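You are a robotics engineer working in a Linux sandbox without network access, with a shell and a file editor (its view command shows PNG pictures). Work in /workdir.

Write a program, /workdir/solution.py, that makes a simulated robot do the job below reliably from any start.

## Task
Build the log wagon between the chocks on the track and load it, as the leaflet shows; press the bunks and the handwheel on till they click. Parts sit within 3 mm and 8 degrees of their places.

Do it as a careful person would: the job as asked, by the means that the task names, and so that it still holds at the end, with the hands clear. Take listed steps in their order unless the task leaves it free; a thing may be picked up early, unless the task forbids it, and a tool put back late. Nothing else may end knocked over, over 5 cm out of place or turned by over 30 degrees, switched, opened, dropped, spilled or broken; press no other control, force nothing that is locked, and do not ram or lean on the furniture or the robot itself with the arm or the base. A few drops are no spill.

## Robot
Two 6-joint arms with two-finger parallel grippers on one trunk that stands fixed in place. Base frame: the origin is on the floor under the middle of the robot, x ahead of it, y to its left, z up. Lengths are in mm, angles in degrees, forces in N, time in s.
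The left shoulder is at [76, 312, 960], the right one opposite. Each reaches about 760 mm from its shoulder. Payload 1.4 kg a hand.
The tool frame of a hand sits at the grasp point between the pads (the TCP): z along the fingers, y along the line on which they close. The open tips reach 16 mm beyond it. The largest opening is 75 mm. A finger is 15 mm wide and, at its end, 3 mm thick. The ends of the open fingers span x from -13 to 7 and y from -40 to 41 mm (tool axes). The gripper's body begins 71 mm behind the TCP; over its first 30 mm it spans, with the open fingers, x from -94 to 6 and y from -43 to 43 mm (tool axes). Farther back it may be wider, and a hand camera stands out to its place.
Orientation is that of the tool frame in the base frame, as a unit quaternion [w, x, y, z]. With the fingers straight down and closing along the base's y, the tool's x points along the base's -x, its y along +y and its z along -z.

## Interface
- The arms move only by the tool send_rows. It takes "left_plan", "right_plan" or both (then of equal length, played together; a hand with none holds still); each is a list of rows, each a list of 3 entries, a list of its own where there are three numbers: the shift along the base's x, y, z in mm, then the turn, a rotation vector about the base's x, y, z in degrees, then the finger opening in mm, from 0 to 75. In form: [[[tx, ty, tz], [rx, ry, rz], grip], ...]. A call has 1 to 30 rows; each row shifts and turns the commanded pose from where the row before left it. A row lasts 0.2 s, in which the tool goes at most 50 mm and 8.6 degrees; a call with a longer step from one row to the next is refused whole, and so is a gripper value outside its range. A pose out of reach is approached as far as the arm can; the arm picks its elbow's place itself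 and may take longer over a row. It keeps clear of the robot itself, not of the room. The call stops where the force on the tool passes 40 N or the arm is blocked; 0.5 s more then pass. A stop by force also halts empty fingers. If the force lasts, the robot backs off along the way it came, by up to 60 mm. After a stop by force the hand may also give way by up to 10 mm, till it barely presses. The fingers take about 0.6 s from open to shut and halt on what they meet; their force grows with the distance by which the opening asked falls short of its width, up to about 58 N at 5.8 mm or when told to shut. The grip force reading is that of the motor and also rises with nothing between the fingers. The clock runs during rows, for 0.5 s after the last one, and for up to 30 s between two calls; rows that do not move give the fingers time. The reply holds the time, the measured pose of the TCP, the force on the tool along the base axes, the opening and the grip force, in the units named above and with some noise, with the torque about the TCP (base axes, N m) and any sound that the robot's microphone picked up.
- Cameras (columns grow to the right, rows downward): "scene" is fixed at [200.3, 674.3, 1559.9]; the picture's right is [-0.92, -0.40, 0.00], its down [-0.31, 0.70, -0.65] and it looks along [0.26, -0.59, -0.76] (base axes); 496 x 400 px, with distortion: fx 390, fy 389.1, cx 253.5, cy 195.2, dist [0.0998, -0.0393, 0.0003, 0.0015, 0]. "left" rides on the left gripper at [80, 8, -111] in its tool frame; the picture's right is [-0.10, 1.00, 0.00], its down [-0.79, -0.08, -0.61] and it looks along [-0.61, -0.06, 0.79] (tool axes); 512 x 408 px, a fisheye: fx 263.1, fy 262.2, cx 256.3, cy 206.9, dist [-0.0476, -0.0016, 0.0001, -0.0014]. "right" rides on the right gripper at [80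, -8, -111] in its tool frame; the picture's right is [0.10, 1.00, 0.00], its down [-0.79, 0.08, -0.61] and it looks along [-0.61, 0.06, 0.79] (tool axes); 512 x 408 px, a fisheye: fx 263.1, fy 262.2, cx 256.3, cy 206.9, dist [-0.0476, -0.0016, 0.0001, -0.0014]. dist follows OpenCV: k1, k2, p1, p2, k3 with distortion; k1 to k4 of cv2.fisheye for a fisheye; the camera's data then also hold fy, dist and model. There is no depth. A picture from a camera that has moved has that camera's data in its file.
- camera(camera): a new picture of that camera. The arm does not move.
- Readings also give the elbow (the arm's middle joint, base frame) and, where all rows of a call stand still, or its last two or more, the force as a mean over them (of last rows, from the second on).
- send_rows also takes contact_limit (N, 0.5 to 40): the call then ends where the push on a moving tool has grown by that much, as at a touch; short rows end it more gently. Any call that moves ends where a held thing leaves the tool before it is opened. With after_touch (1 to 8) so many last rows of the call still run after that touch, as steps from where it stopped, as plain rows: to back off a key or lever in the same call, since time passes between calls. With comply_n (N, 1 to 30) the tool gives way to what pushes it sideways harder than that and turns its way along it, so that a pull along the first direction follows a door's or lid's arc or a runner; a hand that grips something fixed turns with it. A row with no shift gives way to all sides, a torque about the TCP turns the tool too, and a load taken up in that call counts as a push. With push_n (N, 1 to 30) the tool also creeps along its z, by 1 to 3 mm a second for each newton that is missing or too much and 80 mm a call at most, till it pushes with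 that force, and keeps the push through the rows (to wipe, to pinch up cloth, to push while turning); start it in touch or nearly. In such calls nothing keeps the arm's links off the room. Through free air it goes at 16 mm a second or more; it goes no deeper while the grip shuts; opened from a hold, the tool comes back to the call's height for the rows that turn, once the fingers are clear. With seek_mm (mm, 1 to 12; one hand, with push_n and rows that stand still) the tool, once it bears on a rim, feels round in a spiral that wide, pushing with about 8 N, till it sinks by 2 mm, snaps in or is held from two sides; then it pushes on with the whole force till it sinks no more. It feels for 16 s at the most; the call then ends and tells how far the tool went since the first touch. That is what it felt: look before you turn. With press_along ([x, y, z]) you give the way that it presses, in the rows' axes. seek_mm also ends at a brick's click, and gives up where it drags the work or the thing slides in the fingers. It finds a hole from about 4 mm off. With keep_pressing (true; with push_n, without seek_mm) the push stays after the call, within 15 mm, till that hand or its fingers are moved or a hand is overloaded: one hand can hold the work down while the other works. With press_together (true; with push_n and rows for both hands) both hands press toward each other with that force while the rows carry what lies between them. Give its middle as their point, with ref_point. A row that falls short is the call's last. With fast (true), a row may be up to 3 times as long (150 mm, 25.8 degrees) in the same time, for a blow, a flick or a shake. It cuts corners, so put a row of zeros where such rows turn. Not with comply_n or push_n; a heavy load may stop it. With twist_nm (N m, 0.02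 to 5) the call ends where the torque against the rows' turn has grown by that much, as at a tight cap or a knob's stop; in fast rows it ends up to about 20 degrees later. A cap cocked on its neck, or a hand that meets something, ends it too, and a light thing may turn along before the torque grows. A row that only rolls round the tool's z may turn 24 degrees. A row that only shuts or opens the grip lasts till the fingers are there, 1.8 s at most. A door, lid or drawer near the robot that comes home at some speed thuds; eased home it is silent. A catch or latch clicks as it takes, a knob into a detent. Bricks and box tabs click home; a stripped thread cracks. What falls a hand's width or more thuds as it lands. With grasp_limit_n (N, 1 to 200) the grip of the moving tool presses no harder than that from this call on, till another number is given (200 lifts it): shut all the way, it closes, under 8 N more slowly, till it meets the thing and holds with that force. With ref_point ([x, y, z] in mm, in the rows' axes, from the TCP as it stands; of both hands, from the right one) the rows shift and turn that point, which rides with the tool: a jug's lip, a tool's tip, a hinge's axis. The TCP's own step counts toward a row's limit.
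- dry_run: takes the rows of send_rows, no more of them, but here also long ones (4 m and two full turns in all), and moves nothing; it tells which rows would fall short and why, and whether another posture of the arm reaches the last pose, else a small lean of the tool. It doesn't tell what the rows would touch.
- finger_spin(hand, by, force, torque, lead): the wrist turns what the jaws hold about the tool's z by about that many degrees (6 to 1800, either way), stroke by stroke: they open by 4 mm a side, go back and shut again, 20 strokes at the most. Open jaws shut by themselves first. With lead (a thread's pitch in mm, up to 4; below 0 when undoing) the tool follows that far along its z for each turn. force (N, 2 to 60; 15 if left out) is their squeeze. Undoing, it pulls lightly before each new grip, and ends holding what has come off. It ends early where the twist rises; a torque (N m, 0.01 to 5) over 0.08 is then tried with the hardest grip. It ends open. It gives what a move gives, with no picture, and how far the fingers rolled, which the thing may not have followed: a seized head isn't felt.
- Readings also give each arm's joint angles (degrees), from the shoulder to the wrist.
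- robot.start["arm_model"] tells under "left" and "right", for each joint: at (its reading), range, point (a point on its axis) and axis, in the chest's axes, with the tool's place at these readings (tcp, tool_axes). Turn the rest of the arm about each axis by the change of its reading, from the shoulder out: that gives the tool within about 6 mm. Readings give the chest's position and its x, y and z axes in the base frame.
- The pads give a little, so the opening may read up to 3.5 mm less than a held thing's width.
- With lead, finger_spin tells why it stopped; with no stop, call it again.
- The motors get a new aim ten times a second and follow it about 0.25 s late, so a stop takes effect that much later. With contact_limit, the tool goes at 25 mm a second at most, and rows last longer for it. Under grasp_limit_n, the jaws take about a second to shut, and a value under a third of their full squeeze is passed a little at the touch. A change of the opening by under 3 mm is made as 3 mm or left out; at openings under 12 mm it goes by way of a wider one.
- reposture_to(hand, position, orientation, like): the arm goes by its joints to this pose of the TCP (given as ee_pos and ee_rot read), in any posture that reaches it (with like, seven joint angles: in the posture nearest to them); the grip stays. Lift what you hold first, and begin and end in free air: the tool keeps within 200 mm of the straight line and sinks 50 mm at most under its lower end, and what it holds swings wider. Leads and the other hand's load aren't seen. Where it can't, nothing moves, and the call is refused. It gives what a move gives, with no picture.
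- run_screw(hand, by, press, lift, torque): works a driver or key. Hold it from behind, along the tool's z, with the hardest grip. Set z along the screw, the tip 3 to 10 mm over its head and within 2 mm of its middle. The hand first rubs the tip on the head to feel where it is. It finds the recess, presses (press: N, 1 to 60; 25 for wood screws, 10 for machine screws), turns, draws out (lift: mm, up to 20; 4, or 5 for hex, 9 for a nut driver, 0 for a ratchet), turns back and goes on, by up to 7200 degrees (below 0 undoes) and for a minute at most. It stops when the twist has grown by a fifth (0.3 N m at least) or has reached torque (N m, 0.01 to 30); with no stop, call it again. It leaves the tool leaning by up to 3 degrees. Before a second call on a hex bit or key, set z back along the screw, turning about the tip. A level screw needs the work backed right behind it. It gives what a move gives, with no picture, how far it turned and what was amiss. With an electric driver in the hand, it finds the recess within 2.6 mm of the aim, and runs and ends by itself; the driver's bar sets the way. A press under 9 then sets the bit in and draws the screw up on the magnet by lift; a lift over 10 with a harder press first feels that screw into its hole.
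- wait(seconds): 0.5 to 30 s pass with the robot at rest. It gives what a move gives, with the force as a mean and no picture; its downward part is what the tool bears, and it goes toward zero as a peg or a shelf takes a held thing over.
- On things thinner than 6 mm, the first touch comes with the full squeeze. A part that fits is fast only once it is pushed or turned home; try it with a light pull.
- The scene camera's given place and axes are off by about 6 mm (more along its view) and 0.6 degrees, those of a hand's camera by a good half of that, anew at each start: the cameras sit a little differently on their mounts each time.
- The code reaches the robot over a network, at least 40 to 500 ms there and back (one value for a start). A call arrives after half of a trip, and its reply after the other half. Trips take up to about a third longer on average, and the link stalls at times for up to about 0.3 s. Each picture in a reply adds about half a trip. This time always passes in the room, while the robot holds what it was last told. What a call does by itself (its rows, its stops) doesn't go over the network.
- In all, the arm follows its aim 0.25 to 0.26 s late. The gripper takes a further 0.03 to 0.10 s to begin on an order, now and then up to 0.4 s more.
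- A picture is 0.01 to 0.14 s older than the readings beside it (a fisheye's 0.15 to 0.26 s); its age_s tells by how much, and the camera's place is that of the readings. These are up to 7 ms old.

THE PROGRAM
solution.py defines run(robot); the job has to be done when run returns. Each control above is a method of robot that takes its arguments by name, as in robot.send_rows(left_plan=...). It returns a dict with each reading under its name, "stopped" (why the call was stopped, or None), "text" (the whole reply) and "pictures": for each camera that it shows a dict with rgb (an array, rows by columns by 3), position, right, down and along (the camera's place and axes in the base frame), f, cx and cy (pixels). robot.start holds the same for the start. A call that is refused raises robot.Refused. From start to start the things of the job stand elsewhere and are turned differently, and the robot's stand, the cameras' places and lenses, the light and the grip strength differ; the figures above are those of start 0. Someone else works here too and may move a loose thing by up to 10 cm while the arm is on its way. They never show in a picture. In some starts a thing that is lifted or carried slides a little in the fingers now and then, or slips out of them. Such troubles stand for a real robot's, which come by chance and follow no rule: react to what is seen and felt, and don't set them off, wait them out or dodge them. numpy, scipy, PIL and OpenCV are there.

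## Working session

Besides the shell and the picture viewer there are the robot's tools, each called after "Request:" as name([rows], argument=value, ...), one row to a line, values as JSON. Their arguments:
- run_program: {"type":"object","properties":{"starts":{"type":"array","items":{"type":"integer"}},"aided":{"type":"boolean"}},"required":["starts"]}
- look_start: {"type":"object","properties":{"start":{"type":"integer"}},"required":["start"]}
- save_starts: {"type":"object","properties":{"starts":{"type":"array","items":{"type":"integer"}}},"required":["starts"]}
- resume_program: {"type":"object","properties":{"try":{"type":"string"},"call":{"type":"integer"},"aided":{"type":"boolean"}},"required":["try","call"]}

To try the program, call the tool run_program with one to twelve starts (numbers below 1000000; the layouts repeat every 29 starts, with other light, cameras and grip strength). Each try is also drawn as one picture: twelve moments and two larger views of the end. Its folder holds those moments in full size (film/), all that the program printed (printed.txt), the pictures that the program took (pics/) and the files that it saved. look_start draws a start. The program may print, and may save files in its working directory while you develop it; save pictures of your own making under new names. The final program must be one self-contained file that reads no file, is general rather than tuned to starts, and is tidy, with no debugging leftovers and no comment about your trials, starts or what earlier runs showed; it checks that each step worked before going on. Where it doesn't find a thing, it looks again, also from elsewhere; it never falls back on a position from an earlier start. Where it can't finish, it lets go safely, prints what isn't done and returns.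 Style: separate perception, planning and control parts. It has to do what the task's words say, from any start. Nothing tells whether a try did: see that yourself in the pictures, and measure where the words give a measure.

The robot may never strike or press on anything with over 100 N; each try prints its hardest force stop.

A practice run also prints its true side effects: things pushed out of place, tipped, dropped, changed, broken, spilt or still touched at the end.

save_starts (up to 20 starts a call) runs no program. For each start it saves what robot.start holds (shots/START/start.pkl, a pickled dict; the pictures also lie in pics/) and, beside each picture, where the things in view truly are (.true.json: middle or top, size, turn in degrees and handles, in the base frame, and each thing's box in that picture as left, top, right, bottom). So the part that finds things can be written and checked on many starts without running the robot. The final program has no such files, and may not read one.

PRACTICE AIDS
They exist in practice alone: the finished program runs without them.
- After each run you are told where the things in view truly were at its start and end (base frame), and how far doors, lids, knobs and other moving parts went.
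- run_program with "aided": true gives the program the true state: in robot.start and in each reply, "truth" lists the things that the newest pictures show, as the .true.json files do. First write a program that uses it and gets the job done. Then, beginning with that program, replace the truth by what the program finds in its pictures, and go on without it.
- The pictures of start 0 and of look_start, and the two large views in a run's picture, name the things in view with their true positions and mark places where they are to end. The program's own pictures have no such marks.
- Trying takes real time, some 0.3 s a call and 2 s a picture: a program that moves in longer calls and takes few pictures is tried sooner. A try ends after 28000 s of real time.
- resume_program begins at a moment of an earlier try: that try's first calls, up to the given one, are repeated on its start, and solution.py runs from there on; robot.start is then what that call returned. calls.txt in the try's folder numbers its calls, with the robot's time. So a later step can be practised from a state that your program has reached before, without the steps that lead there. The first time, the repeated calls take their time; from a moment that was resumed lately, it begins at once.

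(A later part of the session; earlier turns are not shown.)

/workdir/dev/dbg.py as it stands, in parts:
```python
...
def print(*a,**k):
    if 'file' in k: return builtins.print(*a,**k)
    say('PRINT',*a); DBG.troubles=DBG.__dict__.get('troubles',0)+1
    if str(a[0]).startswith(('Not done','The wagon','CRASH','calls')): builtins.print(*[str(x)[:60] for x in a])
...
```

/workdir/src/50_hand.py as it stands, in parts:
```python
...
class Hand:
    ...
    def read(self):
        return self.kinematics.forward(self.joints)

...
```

```bash
cd /workdir && cat > dev/unused.py <<'P'
import ast,glob,collections,re
src='\n\n'.join(open(f).read() for f in sorted(glob.glob('/workdir/src/*.py')))
tree=ast.parse(src)
loads=collections.Counter(); stores=collections.Counter()
for n in ast.walk(tree):
    if isinstance(n,ast.Name): (loads if isinstance(n.ctx,ast.Load) else stores)[n.id]+=1
    elif isinstance(n,ast.Attribute): (loads if isinstance(n.ctx,ast.Load) else stores)[n.attr]+=1
    elif isinstance(n,(ast.FunctionDef,ast.ClassDef)): stores[n.name]+=1
print('never loaded:',[k for k in stores if not loads[k]])
for n in ast.walk(tree):
    if isinstance(n,ast.FunctionDef):
        used={x.id for x in ast.walk(n) if isinstance(x,ast.Name) and isinstance(x.ctx,ast.Load)}
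        un=[a.arg for a in n.args.args if a.arg not in used and a.arg!='self']
        loc=[x.id for x in ast.walk(n) if isinstance(x,ast.Name) and isinstance(x.ctx,ast.Store) and x.id not in used and x.id!='_']
        if un or loc: print(n.name,'unused args',un,'locals',loc)
# defaults never overridden
calls=collections.defaultdict(list)
for n in ast.walk(tree):
    if isinstance(n,ast.Call):
        name=n.func.id if isinstance(n.func,ast.Name) else getattr(n.func,'attr',None)
        calls[name].append(n)
def visit(node,cls=None):
    for n in getattr(node,'body',[]):
        if isinstance(n,ast.ClassDef): visit(n,n.name)
        elif isinstance(n,ast.FunctionDef):
            args=[a.arg for a in n.args.args]; off=1 if args[:1]==['self'] else 0
            name=cls if n.name=='__init__' else n.name
            for k in range(len(args)-len(n.args.defaults),len(args)):
                if not any(len(c.args)>k-off or any(isinstance(a,ast.Starred) for a in c.args) or any(kw.arg==args[k] for kw in c.keywords) for c in calls[name]): print('default never overridden',cls,n.name,args[k])
visit(tree)
print('long lines',[(len(l),l.strip()[:50]) for l in src.split('\n') if len(l)>130])
print(collections.Counter(len(l)//10*10 for l in src.split('\n') if len(l)>110))
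P
python3 dev/unused.py; grep -n "\.count\b\|\.information\|\.merit\|\.kept\|fisheye\|\"scene\"\|\.fits" src/*.py | cut -c1-170
```

```text
never loaded: ['__add__', '__len__', 'on_plane', '_', 'each']
outline unused args ['eye'] locals []
default never overridden Fingers hide margin
default never overridden None adjust reaches
default never overridden Thing __init__ carrier
default never overridden None painted halo
default never overridden None edging count
default never overridden None best_views count
default never overridden Scene free_spots count
long lines [(143, '+ [grip for lean in range(0, 51, 10) for grip in g'), (133, 'logs = [Place(f"{row} log", LOG, frame, pose((0, 1'), (132, 'LOG: Look(4, painted(LOG.shape.body, "dark", 4, 30'), (133, 'COUPLER: Look(2.5, painted(COUPLER.shape.body, "bl'), (132, 'options.append((min(option[0] for option in leg) +'), (144, 'postures = plan_views(hand.arm, np.array(target, f')]
Counter({110: 102, 120: 53, 130: 6, 140: 2})
src/05_solids.py:123:        self.kept = (free[0] == free[1]) & free[2]
src/05_solids.py:124:        edges = edges[self.kept]
src/10_camera.py:14:        self.fisheye = picture.get("model") == "fisheye"
src/10_camera.py:25:        if self.fisheye:
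src/10_camera.py:40:        if self.fisheye:
src/15_fit.py:68:        self.pose, self.support, self.count, self.information, self.merit = t, support, count, information, support
src/22_find.py:230:    fit.merit = merit(fit)
src/22_find.py:261:            rated.append((fit.merit, fit.pose))
src/60_worker.py:56:        self.fits = self.scene.adjust(priors, shots) if priors else {}
```

```bash
cd /workdir && cat src/50_hand.py
```

```text
# ======================================================================================================
# Control: driving one arm
# ======================================================================================================

class Trouble(Exception):
    """A step did not work."""


class Link:
    """The robot, with its latest readings. A stop sets the aims of both hands to where they are."""

    def __init__(self, robot):
        self.robot, self.reading, self.hands = robot, robot.start, []
        self.clicks, self.popped = 0, False

    def call(self, name, **arguments):
        try:
            reply = getattr(self.robot, name)(**arguments)
        except self.robot.Refused as refusal:
            raise Trouble(f"{name} was refused: {refusal}") from refusal
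        if "left_ee_pos" in reply:
            self.reading = reply
        for hand in self.hands if reply.get("stopped") else ():
            hand.forget_aim()
        heard = reply["text"].partition("heard:")[2].partition("\n")[0]
        self.clicks += "snap" in heard or "click" in heard
        self.popped |= "pop" in heard
        return reply


class Hand:
    """Moves an arm to true poses.

    A joint follows its motor with some play, and the motor trails its aim by its friction, so each joint
    is led by both. The aims are kept with a slow offset in them; a quicker one fades as the arm moves.
    Under a load the motors give way, by so many degrees to the newton metre."""

    PLAY = np.array([0.15, 0.055, 0.0, 0.0, 0.11, 0.06])
    TRAIL = np.array([0.08, 0.28, 0.13, 0.58, 0.6, 0.58])
    GIVE = np.array([0.2, 0.19, 0.19, 4.9, 5.0, 5.0])

    def __init__(self, link, side):
        self.link, self.side = link, side
        self.arm = Arm(link.reading, side)
        self.kinematics, self.calibration = self.arm.kinematics, self.arm.calibration
        self.forget_aim()
        self.last_joints = self.motors
        self.asked_opening = min(self.opening, 75.0)
        self.held, self.carrier = None, None
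        picture = link.reading["pictures"][side]
        self.lens, self.mount_support = Lens(picture), 0.4
        self.nominal_mount = self.calibration.mount = inverse(self.read) @ View(picture, self.lens, self.opening).pose

    @property
    def motors(self):
        return self.kinematics.solve(read_pose(self.link.reading, self.side))

    @property
    def joints(self):
        motors = self.motors
        self.last_joints = np.clip(self.last_joints, motors - self.PLAY, motors + self.PLAY)
        return self.last_joints

    @property
    def read(self):
        return self.kinematics.forward(self.joints)

    @property
    def tool(self):
        return self.calibration.tool(self.read)

    pose = tool

    @property
    def solids(self):
        return self.arm.solids(self.posture, self.opening)

    @property
    def load(self):
        return None if self.held is None else apply(self.held.own, self.held.kind.shape.skin)

    @property
    def posture(self):
        return self.arm.solve(self.tool)

    @property
    def opening(self):
        return self.link.reading[self.side + "_opening"]

    @property
    def grips(self):
        """Whether the fingers are shut on something."""
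        return self.asked_opening == 0 and self.opening > 1.5

    @property
    def force(self):
        return np.array(self.link.reading[self.side + "_wrist_force"])

    def joints_for(self, tool):
        return self.kinematics.solve(self.calibration.reading_for(tool))

    def rows(self, aims):
        """Rows that take the commanded pose through these joint angles."""
        poses, rows = self.kinematics.forward(np.array([self.aim, *aims])), []
        for a, b in zip(poses, poses[1:]):
            count = int((np.array(gap(a, b)) / (45, 8.2)).max()) + 1
            step = difference(b, a) / count
            rows += [[step[:3].tolist(), np.degrees(step[3:]).tolist(), self.asked_opening]] * count
        return rows

    def send(self, rows, **options):
        return self.link.call("send_rows", **{self.side + "_plan": rows}, **options)

    def move(self, rows):
        reply = self.send(rows)
        if reply["stopped"] or "out of reach" in reply["text"]:
            self.forget_aim()
            raise Trouble(f"the {self.side} arm was stopped: {reply['stopped'] or 'out of reach'}")

    def still(self, count=1):
        return [[[0.0] * 3, [0.0] * 3, self.asked_opening]] * count

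    def forget_aim(self):
        self.aim, self.wander, self.strain = self.motors, np.zeros(6), np.zeros(6)

    def follow(self, path, learn=True):
        """Leads the joints through a list of angles."""
        path, before, first_motors, slack = np.array(path), self.joints, self.motors, self.PLAY + self.TRAIL
        lead, aims = np.clip(self.aim + self.wander - before, -slack, slack), []
        for q, step in zip(path, np.diff(path, axis=0, prepend=before[None])):
            share = np.clip(np.abs(step) / (0.3 * slack), 0, 1)
            lead = share * np.sign(step) * slack + (1 - share) * lead
            aims.append(q + lead)
        points = self.kinematics.forward(np.array([self.aim + self.wander, *aims]))[:, :3, 3]
        length = np.linalg.norm(np.diff(points, axis=0), axis=1).sum()
        self.wander = self.wander * np.exp(-length / 9)
        aims = self.kinematics.within(aims - self.wander)
        rows = self.rows(aims) + self.still()
        for first in range(0, len(rows), 30):
            self.move(rows[first:first + 30])
        self.aim = aims[-1]
        for q in path:
            self.last_joints = np.where(np.abs(q - path[-1]) > 1.5 * slack, q, self.last_joints)
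        if learn:
            self._learn_aim(first_motors, lead, length)

    def _learn_aim(self, before, lead, length):
        """A motor that has moved tells where its aim lies; one that stuck, that it lies near."""
        now, believed = self.motors, self.aim + self.wander
        slid = (np.abs(now - before) > 0.04) & ((length < 30) | (np.abs(lead) > 0.8 * self.TRAIL))
        way = np.sign(now - before if length < 30 else lead)
        surprise = np.where(slid, now + way * self.TRAIL, np.clip(believed, now - self.TRAIL, now + self.TRAIL)) - believed
        size = gap(self.kinematics.forward(believed + surprise), self.kinematics.forward(believed))[0]
        lasting = max(np.interp(length, (20, 150), (0.15, 0.6)), np.interp(size, (2, 6), (0.15, 0.8)))
        self.aim = self.aim + lasting * surprise
        self.wander = self.wander + (1 - lasting) * np.array([0.6, 0.3, 0.6, 0.1, 0, 0]) * surprise

    def swing(self, route):
        """Goes through true postures by the joints, gently when it carries something."""
        q, stride = self.posture, (14, 5) if self.held else (32, 6.2)
        error = self.joints - q
        final = self.joints_for(self.arm.forward(route[-1])) - route[-1]
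        path = []
        for goal in route:
            count = int(np.abs(goal - q).max() / 6) + 1
            while np.abs(goal - q).max() > 0.01:
                leg = np.linspace(q, goal, count + 1)
                poses = self.kinematics.forward(leg)
                if (np.array([gap(a, b) for a, b in zip(poses, poses[1:])]) < stride).all():
                    path += list(leg[1:])
                    break
                count += 1 + count // 5
            q = goal
        if len(path) > 1:
            path.insert(-1, 0.7 * path[-1] + 0.3 * path[-2])
        if path:
            self.follow(np.array(path) + np.linspace(error, final, len(path) + 1)[1:])

    def line(self, tool, step=12.0, learn=True):
        """Goes straight to a true pose."""
        first, last = self.read, self.calibration.reading_for(tool)
        length, angle = gap(last, first)
        count = int(max(length / step, angle / 4)) + 1
        poses = [nudged(first, difference(last, first) * (k + 1) / count) for k in range(count)]
        self.follow(self.kinematics.solve(np.array(poses)), learn)

    def rise(self, height):
        """Goes up from what it has touched: straight up, but for open fingers, which slide out along their pads."""
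        self.line(shifted(self.tool, height * (way_out(self.tool) if self.asked_opening else EZ)), 6, learn=False)

    def shift(self, step):
        """Shifts the commanded pose, with no lead."""
        aim = self.kinematics.within(self.kinematics.solve(shifted(self.kinematics.forward(self.aim), step)))
        self.move(self.rows([aim]) + self.still())
        self.aim = aim

    def bear(self, point, force):
        """Presses straight down with a point of the tool, by leading each joint as far as it gives under that force."""
        tool, points, axes = self.kinematics.chain(self.motors)
        strain = -force * self.GIVE * np.cross(axes, apply(tool, point) - points)[:, 2] / 1000
        count = 2 + int(np.abs(strain - self.strain).max() / 2)
        aims = self.kinematics.within(self.aim + np.linspace(0, strain - self.strain, count + 1)[1:])
        self.move(self.rows(aims) + self.still(2))
        self.aim, self.strain = aims[-1], self.strain + aims[-1] - self.aim

    def feel_in(self):
        """Feels round with what it holds till that sinks in, and takes the strain off again."""
        self.send(self.still(3), push_n=10, press_along=[0, 0, -1], seek_mm=3)
        self.send(self.still(10), push_n=1.5, press_along=[0, 0, -1])
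        self.forget_aim()

    def steer(self, aside):
        """A small step of the command that takes a point of the tool towards a level shift."""
        out = (self.tool[:3, 3] - self.arm.base) * [1, 1, 0]
        sweep = np.radians(np.cross(self.kinematics.axes[0], out))
        swing = aside @ unit(sweep)
        idle = np.sign(swing) * self.PLAY[0] - (self.motors - self.joints)[0]
        return 0.45 * aside / max(np.linalg.norm(aside) / 2.5, 1) + 0.6 * idle * sweep * (abs(swing) > 0.35)

    def glide(self, point, goal, pace=1.0, push=4.0):
        """Comes down steadily until a point of the tool is at the goal's height, steering it to the goal.

        Gives the height left, if the hand is held up though it is led lower by push."""
        led = height = (apply(self.tool, point) - goal)[2]
        while height > 0.3 and height - led < push + 5 * (self.force[2] < 1.5):
            step = min(pace, height + 0.3)
            self.shift(self.steer((goal - apply(self.tool, point)) * [1, 1, 0]) - step * EZ)
            height = (apply(self.tool, point) - goal)[2]
            led = min(led - step + 0.08, height)
        return height

    def set_opening(self, opening):
        self.asked_opening = float(np.clip(opening, 0, 75))
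        self.send(self.still(2))
        return self.opening
```

```bash
cd /workdir && cat src/22_find.py src/42_grasps.py
```

```text
# ======================================================================================================
# Perception: finding things
# ======================================================================================================

# Colours beside the mat's, as (log red/green, log blue/green, log green): in the light, in shade, and their spread.
PAINTS = {"mat": ((0.0, 0.0, 0.2), (0.04, -0.03, -0.8), 0.06), "board": ((0.5, -0.09, 0.5), (0.55, -0.2, -0.6), 0.028),
          "oak": ((0.6, -0.22, 0.25), (0.68, -0.45, -0.8), 0.028), "bark": ((0.57, -0.01, -0.3), (0.65, -0.25, -1.4), 0.028),
          "red": ((0.98, 0.05, -0.5), (1.22, -0.33, -1.8), 0.09), "black": ((0.46, 0.11, -0.6), (0.55, -0.2, -1.6), 0.035),
          "brass": ((0.42, -0.33, -0.3), (0.64, -1.0, -0.2), 0.06), "steel": ((0.39, 0.16, 0.7), (0.42, 0.08, -0.45), 0.035)}


def paint_shares(view):
    """For each paint a picture of how likely each pixel is to show it (0 to 255)."""
    logs = np.log(view.tone + 3)
    logs -= np.median(logs[view.mat], 0) if view.mat.sum() > 500 else np.log([82, 116, 92], dtype=np.float32)
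    colour = np.stack([logs[..., 0] - logs[..., 1], 0.6 * (logs[..., 2] - logs[..., 1]), 0.2 * logs[..., 1]])
    grain = (0.5 * view.noise / (view.tone[..., 1] + 3)) ** 2
    odds = {}
    for name, (lit, shaded, spread) in PAINTS.items():
        lit, shaded = np.float32([lit, shaded]) * np.float32([1, 0.6, 0.2])
        off, way = colour - lit[:, None, None], shaded - lit
        off -= np.clip(np.tensordot(way / (way @ way), off, 1), 0, 1) * way[:, None, None]
        odds[name] = (1 + (off ** 2).sum(0) / (spread ** 2 + grain) / 6) ** -5
    total = sum(odds.values()) + 0.03
    odds["dark"] = odds["bark"] + odds["black"]
    return {name: (255 * value / total).astype(np.uint8) for name, value in odds.items()}


def open_sight(view):
    """A picture that is 255 where the camera sees past its own hand."""
    rays = view.lens.pixel_rays[2::4, 2::4]
    points = apply(view.pose, 400 * rays.reshape(-1, 3))
    free = view.shows(view.project(points)) & ~view.fingers_hide(points)
    free = cv2.erode(255 * free.reshape(rays.shape[:2]).astype(np.uint8), np.ones((2, 2), np.uint8))
    return cv2.resize(free, (view.lens.width, view.lens.height))


def evidence(views, points, paint):
    """How far the views agree that each point has the paint (0 to 1), and how many of them see it."""
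    padded = np.resize(points, (len(points) // 500 + 1, 500, 3)).astype(np.float32)
    total, seen = np.zeros((2, *padded.shape[:2]), np.float32)
    for view in views:
        if view.paints is None:
            view.paints, view.sight = paint_shares(view), open_sight(view)
        local = (padded - view.pose[:3, 3].astype(np.float32)) @ view.pose[:3, :3].astype(np.float32)
        pixels = view.lens.project(local)
        weight = sample(view.sight, pixels) / (255 + (local ** 2).sum(2) ** 2 / 1e8)
        total, seen = total + weight * sample(view.paints[paint], pixels) / 255, seen + weight
    return (total / (seen + 0.3)).ravel()[:len(points)], seen.ravel()[:len(points)]


def scattered(body, grain, low, high, count):
    """Points, spread evenly, whose distance from the body lies between low and high."""
    hull = sharp_edges(body, 10.0)[:, 0]
    axes = [np.arange(a - high, b + high, grain * 0.7) for a, b in zip(hull.min(0), hull.max(0))]
    points = np.stack(np.meshgrid(*axes), -1).reshape(-1, 3)
    distance = body.distance(points)
    return thinned(points[(distance > low) & (distance < high)], count)


def painted(body, paint, grain, count, halo=0.6):
    """Marks that tell a body of one paint: points within it that have the paint, and points round it that don't."""
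    return [(scattered(body, grain, -99, -0.25 * grain, count), paint, 1.0),
            (scattered(body, grain, 1.5 * grain, 2.2 * grain, count), paint, -halo)]


def edging(half_x, half_y, z, count=40):
    """Marks that tell a slab on the mat by its rim."""
    def rim(grown, height):
        x, y = half_x + grown, half_y + grown
        corners = np.array([(x, y, height), (-x, y, height), (-x, -y, height), (x, -y, height)])
        return np.concatenate([np.linspace(corners[k - 1], corners[k], count // 4, endpoint=False) for k in range(4)])

    return [(rim(9, 0), "mat", 0.6), (rim(-6, z), "mat", -0.6)]


def stances(tilts, step, sweep=360):
    """Turns of a thing that stands at each (axis, angle) of tilt and faces each way."""
    return [about(EZ, yaw) @ about(axis, angle) for axis, angle in tilts for yaw in range(0, sweep, step)]


def rolled(kind, axis, angles):
    return [pose(kind.centre) @ spun(axis, angle) @ pose(-kind.centre) for angle in angles]


Look = collections.namedtuple("Look", "grain marks stances likenesses play least paint")
LEVEL = [(EX, 0)]
RAILS = np.array([(x, 24 * side, 25) for x in np.linspace(-130, 130, 14) for side in SIDES])
BRAKE_STAFF = Shape(cylinder((*STAFF, 43), (*STAFF, 70.8), 2.5), 1.5)
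RIM = circle(np.array([0, 0, 10.5]), 11.7, 6.0)[0]
LOOKS = {
    TRACK: Look(5, edging(140, 55, 10) + [(RAILS, "brass", 1.0)], stances(LEVEL, 3, 180), [np.eye(4)], 0.01, 0.35, 0.55),
    LEAFLET: Look(7, edging(97, 210, 1), [about(EZ, yaw) for yaw in range(-15, 16, 3)], [np.eye(4)], 0.5, 0.25, 0.0),
    LOG_BOARD: Look(6, edging(110, 145, 8) + [(edging(98, 133, 8)[1][0], "board", 0.5)], stances(LEVEL, 3, 180),
                    [np.eye(4)], 0.01, 0.4, 0.44),
    FRAME_BOARD: Look(6, edging(90, 145, 8) + [(edging(86, 141, 8)[1][0], "board", 0.5)], stances(LEVEL, 3, 180),
                      turnings(EZ, 180), 0.01, 0.4, 0.46),
    FRAME: Look(4, painted(union(box(both_ways(100), y, (31, 42)) for y in ((-38, -30), (-7, 7), (30, 38))), "red", 4, 45)
                + [(np.array([(98 * s, y, 38) for s in SIDES for y in (-20, 20)]), "red", 0.3)],
                stances(LEVEL, 4, 180) + stances([(EY, 8), (EY, 16), (EX, 14)], 5), turnings(EZ, 180), 8, 0.5, 0.5),
    LOG: Look(4, painted(LOG.shape.body, "dark", 4, 30), stances(LEVEL, 6, 180) + stances([(EY, 12)], 8), [np.eye(4)], 8, 0.5, 0.2),
    STAKE: Look(2.5, painted(cylinder((0, 0, 10), (0, 0, 60), 3.6), "black", 2.5, 16),
                [np.eye(3)] + stances([(EY, 12)], 60) + stances([(EY, a) for a in (65, 78, 90, 102)], 9),
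                [np.eye(4), *rolled(STAKE, EX, [180])], 10, 0.5, 0.2),
    COUPLER: Look(2.5, painted(COUPLER.shape.body, "black", 2.5, 20), stances(LEVEL + [(EX, 90)], 12, 180) + stances([(EY, 20)], 15),
                  [flip @ roll for flip in turnings(EZ, 180) for roll in rolled(COUPLER, EX, (0, 90, 180, 270))], 15, 0.5, 0.15),
    HANDWHEEL: Look(2.5, [(np.r_[RIM, [(0, 0, 11), (0, 0, 8)]], "brass", 1.0), (RIM * [1.7, 1.7, 1], "brass", -1.0)],
                    [np.eye(3)] + stances([(EY, 35)], 45), [np.eye(4), pose((0, 0, 20.5), about(EX, 180))], 15, 0.4, 0.2),
    BUNK: Look(3, painted(BUNK.shape.body, "oak", 3, 26) + [(np.array([(0, 35 * s, 14) for s in SIDES]), "dark", 0.2)],
               stances(LEVEL, 8, 180) + stances([(EX, 10), (EX, 22)], 8) + stances([(EX, 90)], 30, 180),
               rolled(BUNK, EY, (0, 25, -25, 65, -65, 90, -90, 180)), 12, 0.55, 0.3),
    WHEELSET: Look(2.5, [(np.array([(0, y, 1) for y in (-35, -31, -16, -8, 0, 8, 16, 31, 35)]), "steel", 0.8),
                         (np.array([(x, 24.5 * s, 15 - abs(x) / 4) for s in SIDES for x in (-5, 0, 5)]), "steel", 0.4),
                         (np.array([(x, y, 1) for x in (-9, 9) for y in (-10, 0, 10)]), "steel", -0.8),
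                         (np.array([(0, y, z) for y in (-44, 44) for z in (0, 9)] + [(0, 0, 12)]), "steel", -0.5)],
                   stances(LEVEL, 10, 180) + stances([(EX, a) for a in (12, 25)], 10)
                   + stances([(EX, a) for a in (45, 68, 85)], 18), [np.eye(4)], 12, 0.33, 0.38),
}


def sunk(kind, t, others, depth):
    """Whether a thing would reach into other solids even if it were so much higher. A stake may stand in a hole."""
    raised = apply(t, kind.shape.skin) + (depth + kind.depth * (kind is STAKE)) * EZ
    return kind not in LANDMARKS and (others.distance(raised) < -2.5).mean() > 0.02


def likely_poses(kind, views, low, high, taken, count):
    """Poses at which the paints tell of such a thing, the likeliest first.

    Its origin is sought between low and high in x and y, its lowest point between them in z."""
    look = LOOKS[kind]
    marks = np.concatenate([points for points, _, _ in look.marks])
    margin = np.linalg.norm(marks, axis=1).max() + look.grain
    lifts = np.array([-(kind.shape.hull @ rot[2]).min() * (look.play >= 1) for rot in look.stances])
    heights = np.array([marks @ rot[2] + lift for rot, lift in zip(look.stances, lifts)])
    corner = np.r_[low[:2] - margin, low[2] + min(heights.min(), lifts.min()) - 2 * look.grain]
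    top = np.r_[high[:2] + margin, high[2] + max(heights.max(), lifts.max()) + 2 * look.grain]
    x, y, z = (np.arange(a, b + look.grain, look.grain) for a, b in zip(corner, top))
    grid = np.stack(np.meshgrid(z, y, x, indexing="ij")[::-1], -1).reshape(-1, 3)
    volumes = {(paint, False): evidence(views, grid, paint)[0] for paint in {paint for _, paint, _ in look.marks}}
    for paint, _ in list(volumes):
        volume = volumes[paint, True] = volumes[paint, False].copy()
        lit = np.nonzero(volume > 0.15)[0]
        for part in np.array_split(lit, len(lit) // 2000 + 1) if len(lit) else ():
            volume[part[taken.distance(grid[part]) < 1.5]] = 0
    layer, strides = len(x) * len(y), np.array([1, len(x), len(x) * len(y)])
    best, which, level = np.full(layer, -9.0, np.float32), np.zeros(layer, int), np.zeros(layer, int)
    for k, (rot, lift) in enumerate(zip(look.stances, lifts)):
        first, last = np.round((np.array([low[2], high[2]]) + lift - z[0]) / look.grain).astype(int)
        score = np.zeros((last + 1 - first) * layer, np.float32)
        for points, paint, weight in look.marks:
            starts = first * layer + np.round(points @ rot.T / look.grain).astype(int) @ strides
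            total = np.zeros_like(score)
            for start in starts:
                total += volumes[paint, weight > 0][start:start + len(score)]
            score += np.float32(weight / len(points)) * total
        score = score.reshape(-1, layer) * (1.0 if rot[2, 2] > 0.999 else 0.85 + 0.1 * abs(rot[2, 2]))
        better = score.max(0) > best
        best[better], which[better], level[better] = score.max(0)[better], k, first + score[:, better].argmax(0)
    best[~((grid[:layer, :2] >= low[:2]) & (grid[:layer, :2] <= high[:2])).all(1)] = -9
    found = []
    while len(found) < count and best.max() > max(0.06, 0.2 * found[0][0] if found else 0):
        cell = best.argmax()
        t, radius = pose(grid[cell + level[cell] * layer], look.stances[which[cell]]), 2 * look.grain
        distance = np.linalg.norm(grid[:layer, :2] - grid[cell, :2], axis=1)
        if not sunk(kind, t, taken, 1.6 * look.grain):
            found.append((best[cell], t))
            radius = max(3 * look.grain, 0.3 * margin)
            best[(distance < 70) & (best > 0)] *= 0.9
        best[distance < radius] = -9
    return [t for _, t in found]


def paint_score(kind, t, views):
    return sum(weight * evidence(views, apply(t, points), paint)[0].mean() for points, paint, weight in LOOKS[kind].marks)


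def staff_support(t, views, screens):
    """How well the views bear out the brake staff of a frame, which alone tells its ends apart."""
    return support(*map(np.concatenate, zip(*(edge_terms(BRAKE_STAFF, t, view, 2, screens) for view in views))), np.zeros(6))


def best_views(views, point, count=5):
    """The nearest and surest views that show a point."""
    point = np.array([point])
    showing = [view for view in views if view.shows(view.project(point))[0] and not view.fingers_hide(point)[0]]
    return sorted(showing, key=lambda view: np.linalg.norm(view.pose[:3, 3] - point) + 250 * view.doubt(point[0]))[:count]


def slides(kind, t, shares):
    """The pose moved both ways along the thing's length, by these shares of it."""
    sizes = np.ptp(kind.shape.hull, axis=0)
    return [t @ pose(side * share * sizes * (sizes == sizes.max())) for share in shares for side in SIDES]


def nudges(kind, t, sizes):
    """The pose shifted, and turned about the thing's middle, both ways along each axis by these sizes (mm, degrees)."""
    middle = pose(apply(t, kind.centre))
    steps = np.diag(sizes * np.array([1, 1, 1, *[np.pi / 180] * 3]))[np.array(sizes) > 0.1]
    return [nudged(middle, side * step) @ inverse(middle) @ t for step in steps for side in SIDES]


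def refine(kind, t, views, others):
    """The best fit of the kind's shape near a likely pose, or near one that looks alike, resting on something."""
    look, others = LOOKS[kind], others.near(t[:3, 3], 220)
    spread = [2 * look.grain] * 2 + [min(look.play, 2 * look.grain), look.play, look.play, 12]
    prior, loose = spread_prior(spread), kind not in LANDMARKS

    def merit(fit):
        skin = apply(fit.pose, kind.shape.skin)
        afloat = abs(min(others.distance(skin).min(), skin[:, 2].min() - MAT_Z))
        bonus = 0.02 * fit.pose[2, 2] * (kind in (BUNK, COUPLER, HANDWHEEL)) - 0.015 * np.clip(afloat - 1.5, 0, 8)
        if kind is FRAME:
            bonus += 0.2 * staff_support(fit.pose, views, others)
        return fit.support + 0.3 * paint_score(kind, fit.pose, views) + bonus

    def alike(first):
        return [first @ other for other in look.likenesses if kind is not STAKE or (first @ other)[2, 2] > -0.5]

    fit = best_fit(kind.shape, alike(t if loose else pose((*t[:2, 3], MAT_Z), t[:3, :3])), views, prior, others, merit)
    for _ in range(3):
        paint = paint_score(kind, fit.pose, views) - look.paint
        if fit.support < look.least - 0.2 and paint < 0.25 or paint < -0.15:
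            break
        guesses = alike(fit.pose) + slides(kind, fit.pose, (0.05, 0.12) if loose else ())
        guesses += nudges(kind, fit.pose, spread * np.array([0.7, 0.7, 0.7, 1, 1, 1] if loose else [0.7, 0.7, 0, 0, 0, 0]))
        fit, before = max(best_fit(kind.shape, guesses, views, prior, others, merit), fit, key=merit), fit
        if merit(fit) < merit(before) + 0.02:
            break
    fit.merit = merit(fit)
    return fit


def apart(kind, poses, others):
    """Those of the poses at which a thing would lie neither in other solids nor in one at an earlier pose."""
    kept = []
    for t in poses:
        if (others.distance(apply(t, LOOKS[kind].marks[0][0])) < 0).mean() < 0.2:
            kept.append(t)
            others = others + kind.shape.body.at(t)
    return kept


def find(kind, views, low, high, count, others, hints=(), margin=0.0):
    """Up to so many things of a kind between two corners, apart from the other things' solids.

    Gives their poses, and the spots where there seemed to be one though no fit bore it out."""
    look, rated, doubtful = LOOKS[kind], [], []
    for t in [*hints] or likely_poses(kind, views, np.array(low, float), np.array(high, float), others, 2 * count + 7):
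        sure = [other for merit, other in rated if merit > look.least + 0.3]
        if len(apart(kind, sure, others)) >= count and len(rated) + len(doubtful) > count:
            break
        if any(gap(kind.nearest(t, other), other)[0] < 0.6 * kind.radius
               and (kind.shape.body.at(other).distance(apply(t, look.marks[0][0])) < 2).mean() > 0.3 for other in sure):
            continue
        near = best_views(views, apply(t, kind.centre))
        fit = refine(kind, t, near, others) if len(near) >= 2 else Fit(t)
        if sunk(kind, fit.pose, others, 2.0):
            continue
        if fit.support > look.least + margin and paint_score(kind, fit.pose, near) > look.paint:
            rated.append((fit.merit, fit.pose))
        else:
            doubtful.append(apply(t, kind.centre))
    return apart(kind, [t for _, t in sorted(rated, key=lambda entry: -entry[0])], others)[:count], doubtful
# ======================================================================================================
# Planning: grasps, and the way of a part to its place
# ======================================================================================================

HOVER = 28.0
DETOUR = 2.0
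Site = collections.namedtuple("Site", "pose obstacles gap final", defaults=[False])
Hold = collections.namedtuple("Hold", "cost grip tool opening hover")
Transfer = collections.namedtuple("Transfer", "cost arm take put stage", defaults=[None])


def stretch_cost(arm, tools, leeway):
    """What it costs to have the tool at each pose and a little above it; infinite out of reach."""
    low, high = (arm.solve(pose(height * EZ) @ tools) for height in (0, 18))
    spare = np.minimum(arm.spare(low), arm.spare(high))
    inward = np.maximum(low[:, 0] - 45, 0)
    beyond = np.maximum(-2 - spare, inward - 22).clip(0)
    reached = beyond <= leeway
    reached[reached] = arm.own_room(low[reached]) >= -leeway
    return np.where(reached, (np.maximum(16 - spare, 0) / 9) ** 2 + (inward / 12) ** 2 + 3 * beyond, np.inf)


class Holds:
    """All ways for one arm to hold a part at a site; their room is worked out only when it is asked for.

    The tool's poses that have been tried in vain cost more, and at last are left out.
    Leeway eases the demands on room and reach."""

    def __init__(self, arm, kind, site, ways, tried=(), leeway=0.0):
        self.arm, self.kind, self.site, self.ways, self.need = arm, kind, site, ways, -leeway
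        tilts = kind.tilts if site.final else {}
        stances = site.pose @ np.array([*kind.symmetries, *tilts.values()])
        self.tools = stances @ np.reshape([grip.pose for grip in ways], (-1, 1, 4, 4))
        self.costs = np.full(self.tools.shape[:2], np.inf)
        upright = self.tools[..., 2, 2] < -0.3
        if upright.any():
            roll = np.degrees(np.arcsin(np.abs(self.tools[upright][:, 2, 1])))
            self.costs[upright] = stretch_cost(arm, self.tools[upright], 1.5 * leeway) + (roll / 22) ** 2
        self.costs += np.r_[np.zeros(len(kind.symmetries)), (np.array(list(tilts)) / 3) ** 2]
        failures = sum(np.exp(-(((self.tools - tool) / [0.3, 0.3, 0.3, 25]) ** 2).sum((2, 3))) for tool in tried)
        self.costs += np.where(site.final or failures < 2.7, 3 * failures, np.inf)
        self.least = self.costs.min(1)
        self.obstacles = site.obstacles + kind.shape.body.at(site.pose)
        self.known = {}

    def best(self, k):
        """The best hold with the k-th grip, or None."""
        if k not in self.known:
            self.known[k] = self._search(k)
        return self.known[k]

    def offers(self, limit=np.inf, fitting=False):
        """Whether there is a hold that costs less than the limit."""
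        return any(self.least[k] + self.ways[k].cost < limit and self.best(k) and self.best(k).cost + self.ways[k].cost < limit
                   for k in np.argsort(self.least) if self.ways[k].fitting or not fitting)

    def hover(self, tool):
        """How far the fingers rise from a hold to be clear of the part."""
        skin = apply(self.site.pose, self.kind.shape.skin) - apply(tool, PAD)
        return max(HOVER, skin[np.linalg.norm(skin[:, :2], axis=1) < 16, 2].max(initial=0) + 13)

    def _search(self, k):
        order = np.argsort(self.costs[k])[:16]
        order = order[np.isfinite(self.costs[k, order])]
        grip, found = self.ways[k], None
        if not len(order):
            return None
        for play in {self.site.gap, min(self.site.gap, 3.5), 2.0}:
            opening, tools = max(min(grip.width + 2 * play, 75), 12.5), self.tools[k, order]
            costs = self.costs[k, order] + 0.3 * (self.site.gap - play) + (play < 3)
            if found is not None and costs.min() > found.cost:
                continue
            rooms = self.arm.clearance(self.arm.solve(tools), opening, self.obstacles)
            costs += (np.maximum(2.5 - rooms, 0) / 2) ** 2 + 4 * np.maximum(-rooms, 0)
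            for j in np.argsort(costs):
                if rooms[j] < self.need or found is not None and costs[j] > found.cost:
                    continue
                hover = self.hover(tools[j])
                way = [shifted(tools[j], way_out(tools[j]) * height) for height in (7, 15, hover)]
                if self.arm.clearance(self.arm.solve(np.array(way)), opening, self.obstacles).min() >= self.need:
                    found = Hold(costs[j], grip, tools[j], opening, hover)
        return found


def pairings(takes, puts, fitting):
    """The least that each grip of each arm can cost at two sites, as (cost, grip's number, holds, holds)."""
    return [(cost, k, take, put) for take in takes for put in puts if take.arm is put.arm
            for k, cost in enumerate(take.least + put.least + [grip.cost for grip in take.ways])
            if cost < np.inf and (take.ways[k].fitting or not fitting)]


def best_transfer(options, limit=np.inf):
    """The cheapest of the pairings that has room at both sites, or None."""
    best = None
    for least, k, takes, puts in sorted(options, key=lambda option: option[0]):
        if least >= limit:
            break
        if puts.best(k) and takes.best(k):
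            cost = takes.ways[k].cost + takes.best(k).cost + puts.best(k).cost
            if cost < limit:
                best, limit = Transfer(cost, takes.arm, takes.best(k), puts.best(k)), cost
    return best


def stages(kind, spots, obstacles):
    """Ways to set a part down on the mat at one of the spots, clear of the obstacles."""
    for spot, rest in itertools.product(spots, kind.rests):
        seen = []
        for yaw in range(0, 360, 30):
            released, settled = (flat_pose(*spot, MAT_Z, yaw) @ t for t in rest)
            if all(gap(kind.nearest(released, other), other)[1] > 5 for other in seen):
                seen.append(released)
                if obstacles.distance(apply(settled, kind.shape.skin)).min() > 14:
                    yield Rest(released, settled)


def as_it_lies(part):
    """The part's kind with rough grips, which pinch it whichever way it is turned, and with its present rest."""
    kind, hull = copy.copy(part.kind), apply(part.pose, part.kind.shape.hull) - part.centre
    kind.symmetries, kind.axis, kind.grips = np.eye(4)[None], None, []
    kind.rests = [Rest(kind.lying(part.pose[:3, :3], 2), kind.lying(part.pose[:3, :3]))]
    for closing in turns(EZ, np.radians(range(0, 360, 15))) @ EY:
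        low, high = np.sort(hull @ closing)[[0, -1]]
        middle = part.centre + closing * (low + high) / 2
        points = middle + np.outer((0, 2.5, 4.5), EZ)
        ways = grips(high - low, closing, -EZ, points, LEANS, fitting=False, cost=(high - low) / 10)
        kind.grips += [grip._replace(pose=inverse(part.pose) @ grip.pose, rough=True) for grip in ways if grip.width < 62]
    return kind


class Route:
    """Plans how a part gets from where it lies to its place: at once, or by way of the mat."""

    def __init__(self, arms, part, kind, goal, scene, tried):
        self.arms, self.part, self.kind, self.scene, self.tried = arms, part, kind, scene, tried
        self.obstacles = scene.room + scene.solids(part)
        self.takes, self.puts = self.holds(part.pose, 8), [] if goal is None else self.holds(goal, 4, True)

    def holds(self, t, play, final=False):
        site = Site(t, self.obstacles, play, final)
        return [Holds(arm, self.kind, site, self.kind.grips, self.tried, 1.0 * final) for arm in self.arms]

    def stages(self, topple):
        found = stages(self.kind, self.scene.free_spots(self.part), self.scene.solids(self.part))
        return [stage for stage in found if topple or np.array_equal(*stage)]

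    def direct(self, limit=np.inf):
        return best_transfer(pairings(self.takes, self.puts, True), limit)

    def staged(self, limit=np.inf):
        """The first transfer of the best way by the mat, with the cost of both."""
        options, best = [], None
        for stage in self.stages(False) if self.can_put(limit) and self.can_take() else ():
            holds = self.holds(stage.settled, 6)
            legs = pairings(self.takes, holds, False), pairings(holds, self.puts, True)
            if all(legs):
                options.append(([min(option[0] for option in leg) for leg in legs], legs, stage))
        for least, legs, stage in sorted(options, key=lambda option: sum(option[0]))[:24]:
            first = sum(least) < limit and best_transfer(legs[0], limit - least[1])
            second = first and best_transfer(legs[1], limit - first.cost)
            if second:
                best = first._replace(cost=first.cost + second.cost, stage=stage)
                limit = best.cost - 0.5
        return best

    def can_take(self):
        return any(takes.offers() for takes in self.takes)

    def can_put(self, limit=np.inf):
        return any(puts.offers(limit, True) for puts in self.puts)

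    def nearer(self):
        """A transfer to the mat that leaves the part as upright as it can be, and where there are many ways to take it."""
        options = []
        for stage in self.stages(True) if self.can_take() else ():
            leg = pairings(self.takes, self.holds(stage.released, 3), False)
            if leg:
                ways = sum((holds.least < 6).sum() for holds in self.holds(stage.settled, 6))
                options.append((min(option[0] for option in leg) + 12 * (1 - stage.settled[2, 2]) - 3 * np.log1p(ways), leg, stage))
        for _, leg, stage in sorted(options, key=lambda option: option[0])[:40]:
            first = best_transfer(leg)
            if first:
                return first._replace(stage=stage)
        return None


def plan_release(arm, part, width, t, obstacles, final=False):
    """How an arm can have the part that it holds at a pose and let go of it there, or None."""
    return Holds(arm, part.kind, Site(t, obstacles, 7, final), [Grip(inverse(part.own), width, 0.0, True)], leeway=2.6).best(0)


def plan_putting_away(arm, part, width, scene):
    """A stage on which an arm can let go of the part that it holds: upright, or else just as it is held."""
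    spots, others = scene.free_spots(part), scene.solids(part)
    options = sorted(stages(part.kind, spots, others), key=lambda stage: -stage.released[2, 2])
    options += [Rest(*[flat_pose(*spot, MAT_Z) @ part.kind.lying(part.pose[:3, :3], 5)] * 2) for spot in spots]
    holds = ((plan_release(arm, part, width, stage.released, scene.room + others), stage) for stage in options)
    best = min(itertools.islice((pair for pair in holds if pair[0]), 6), key=lambda pair: pair[0].cost, default=None)
```

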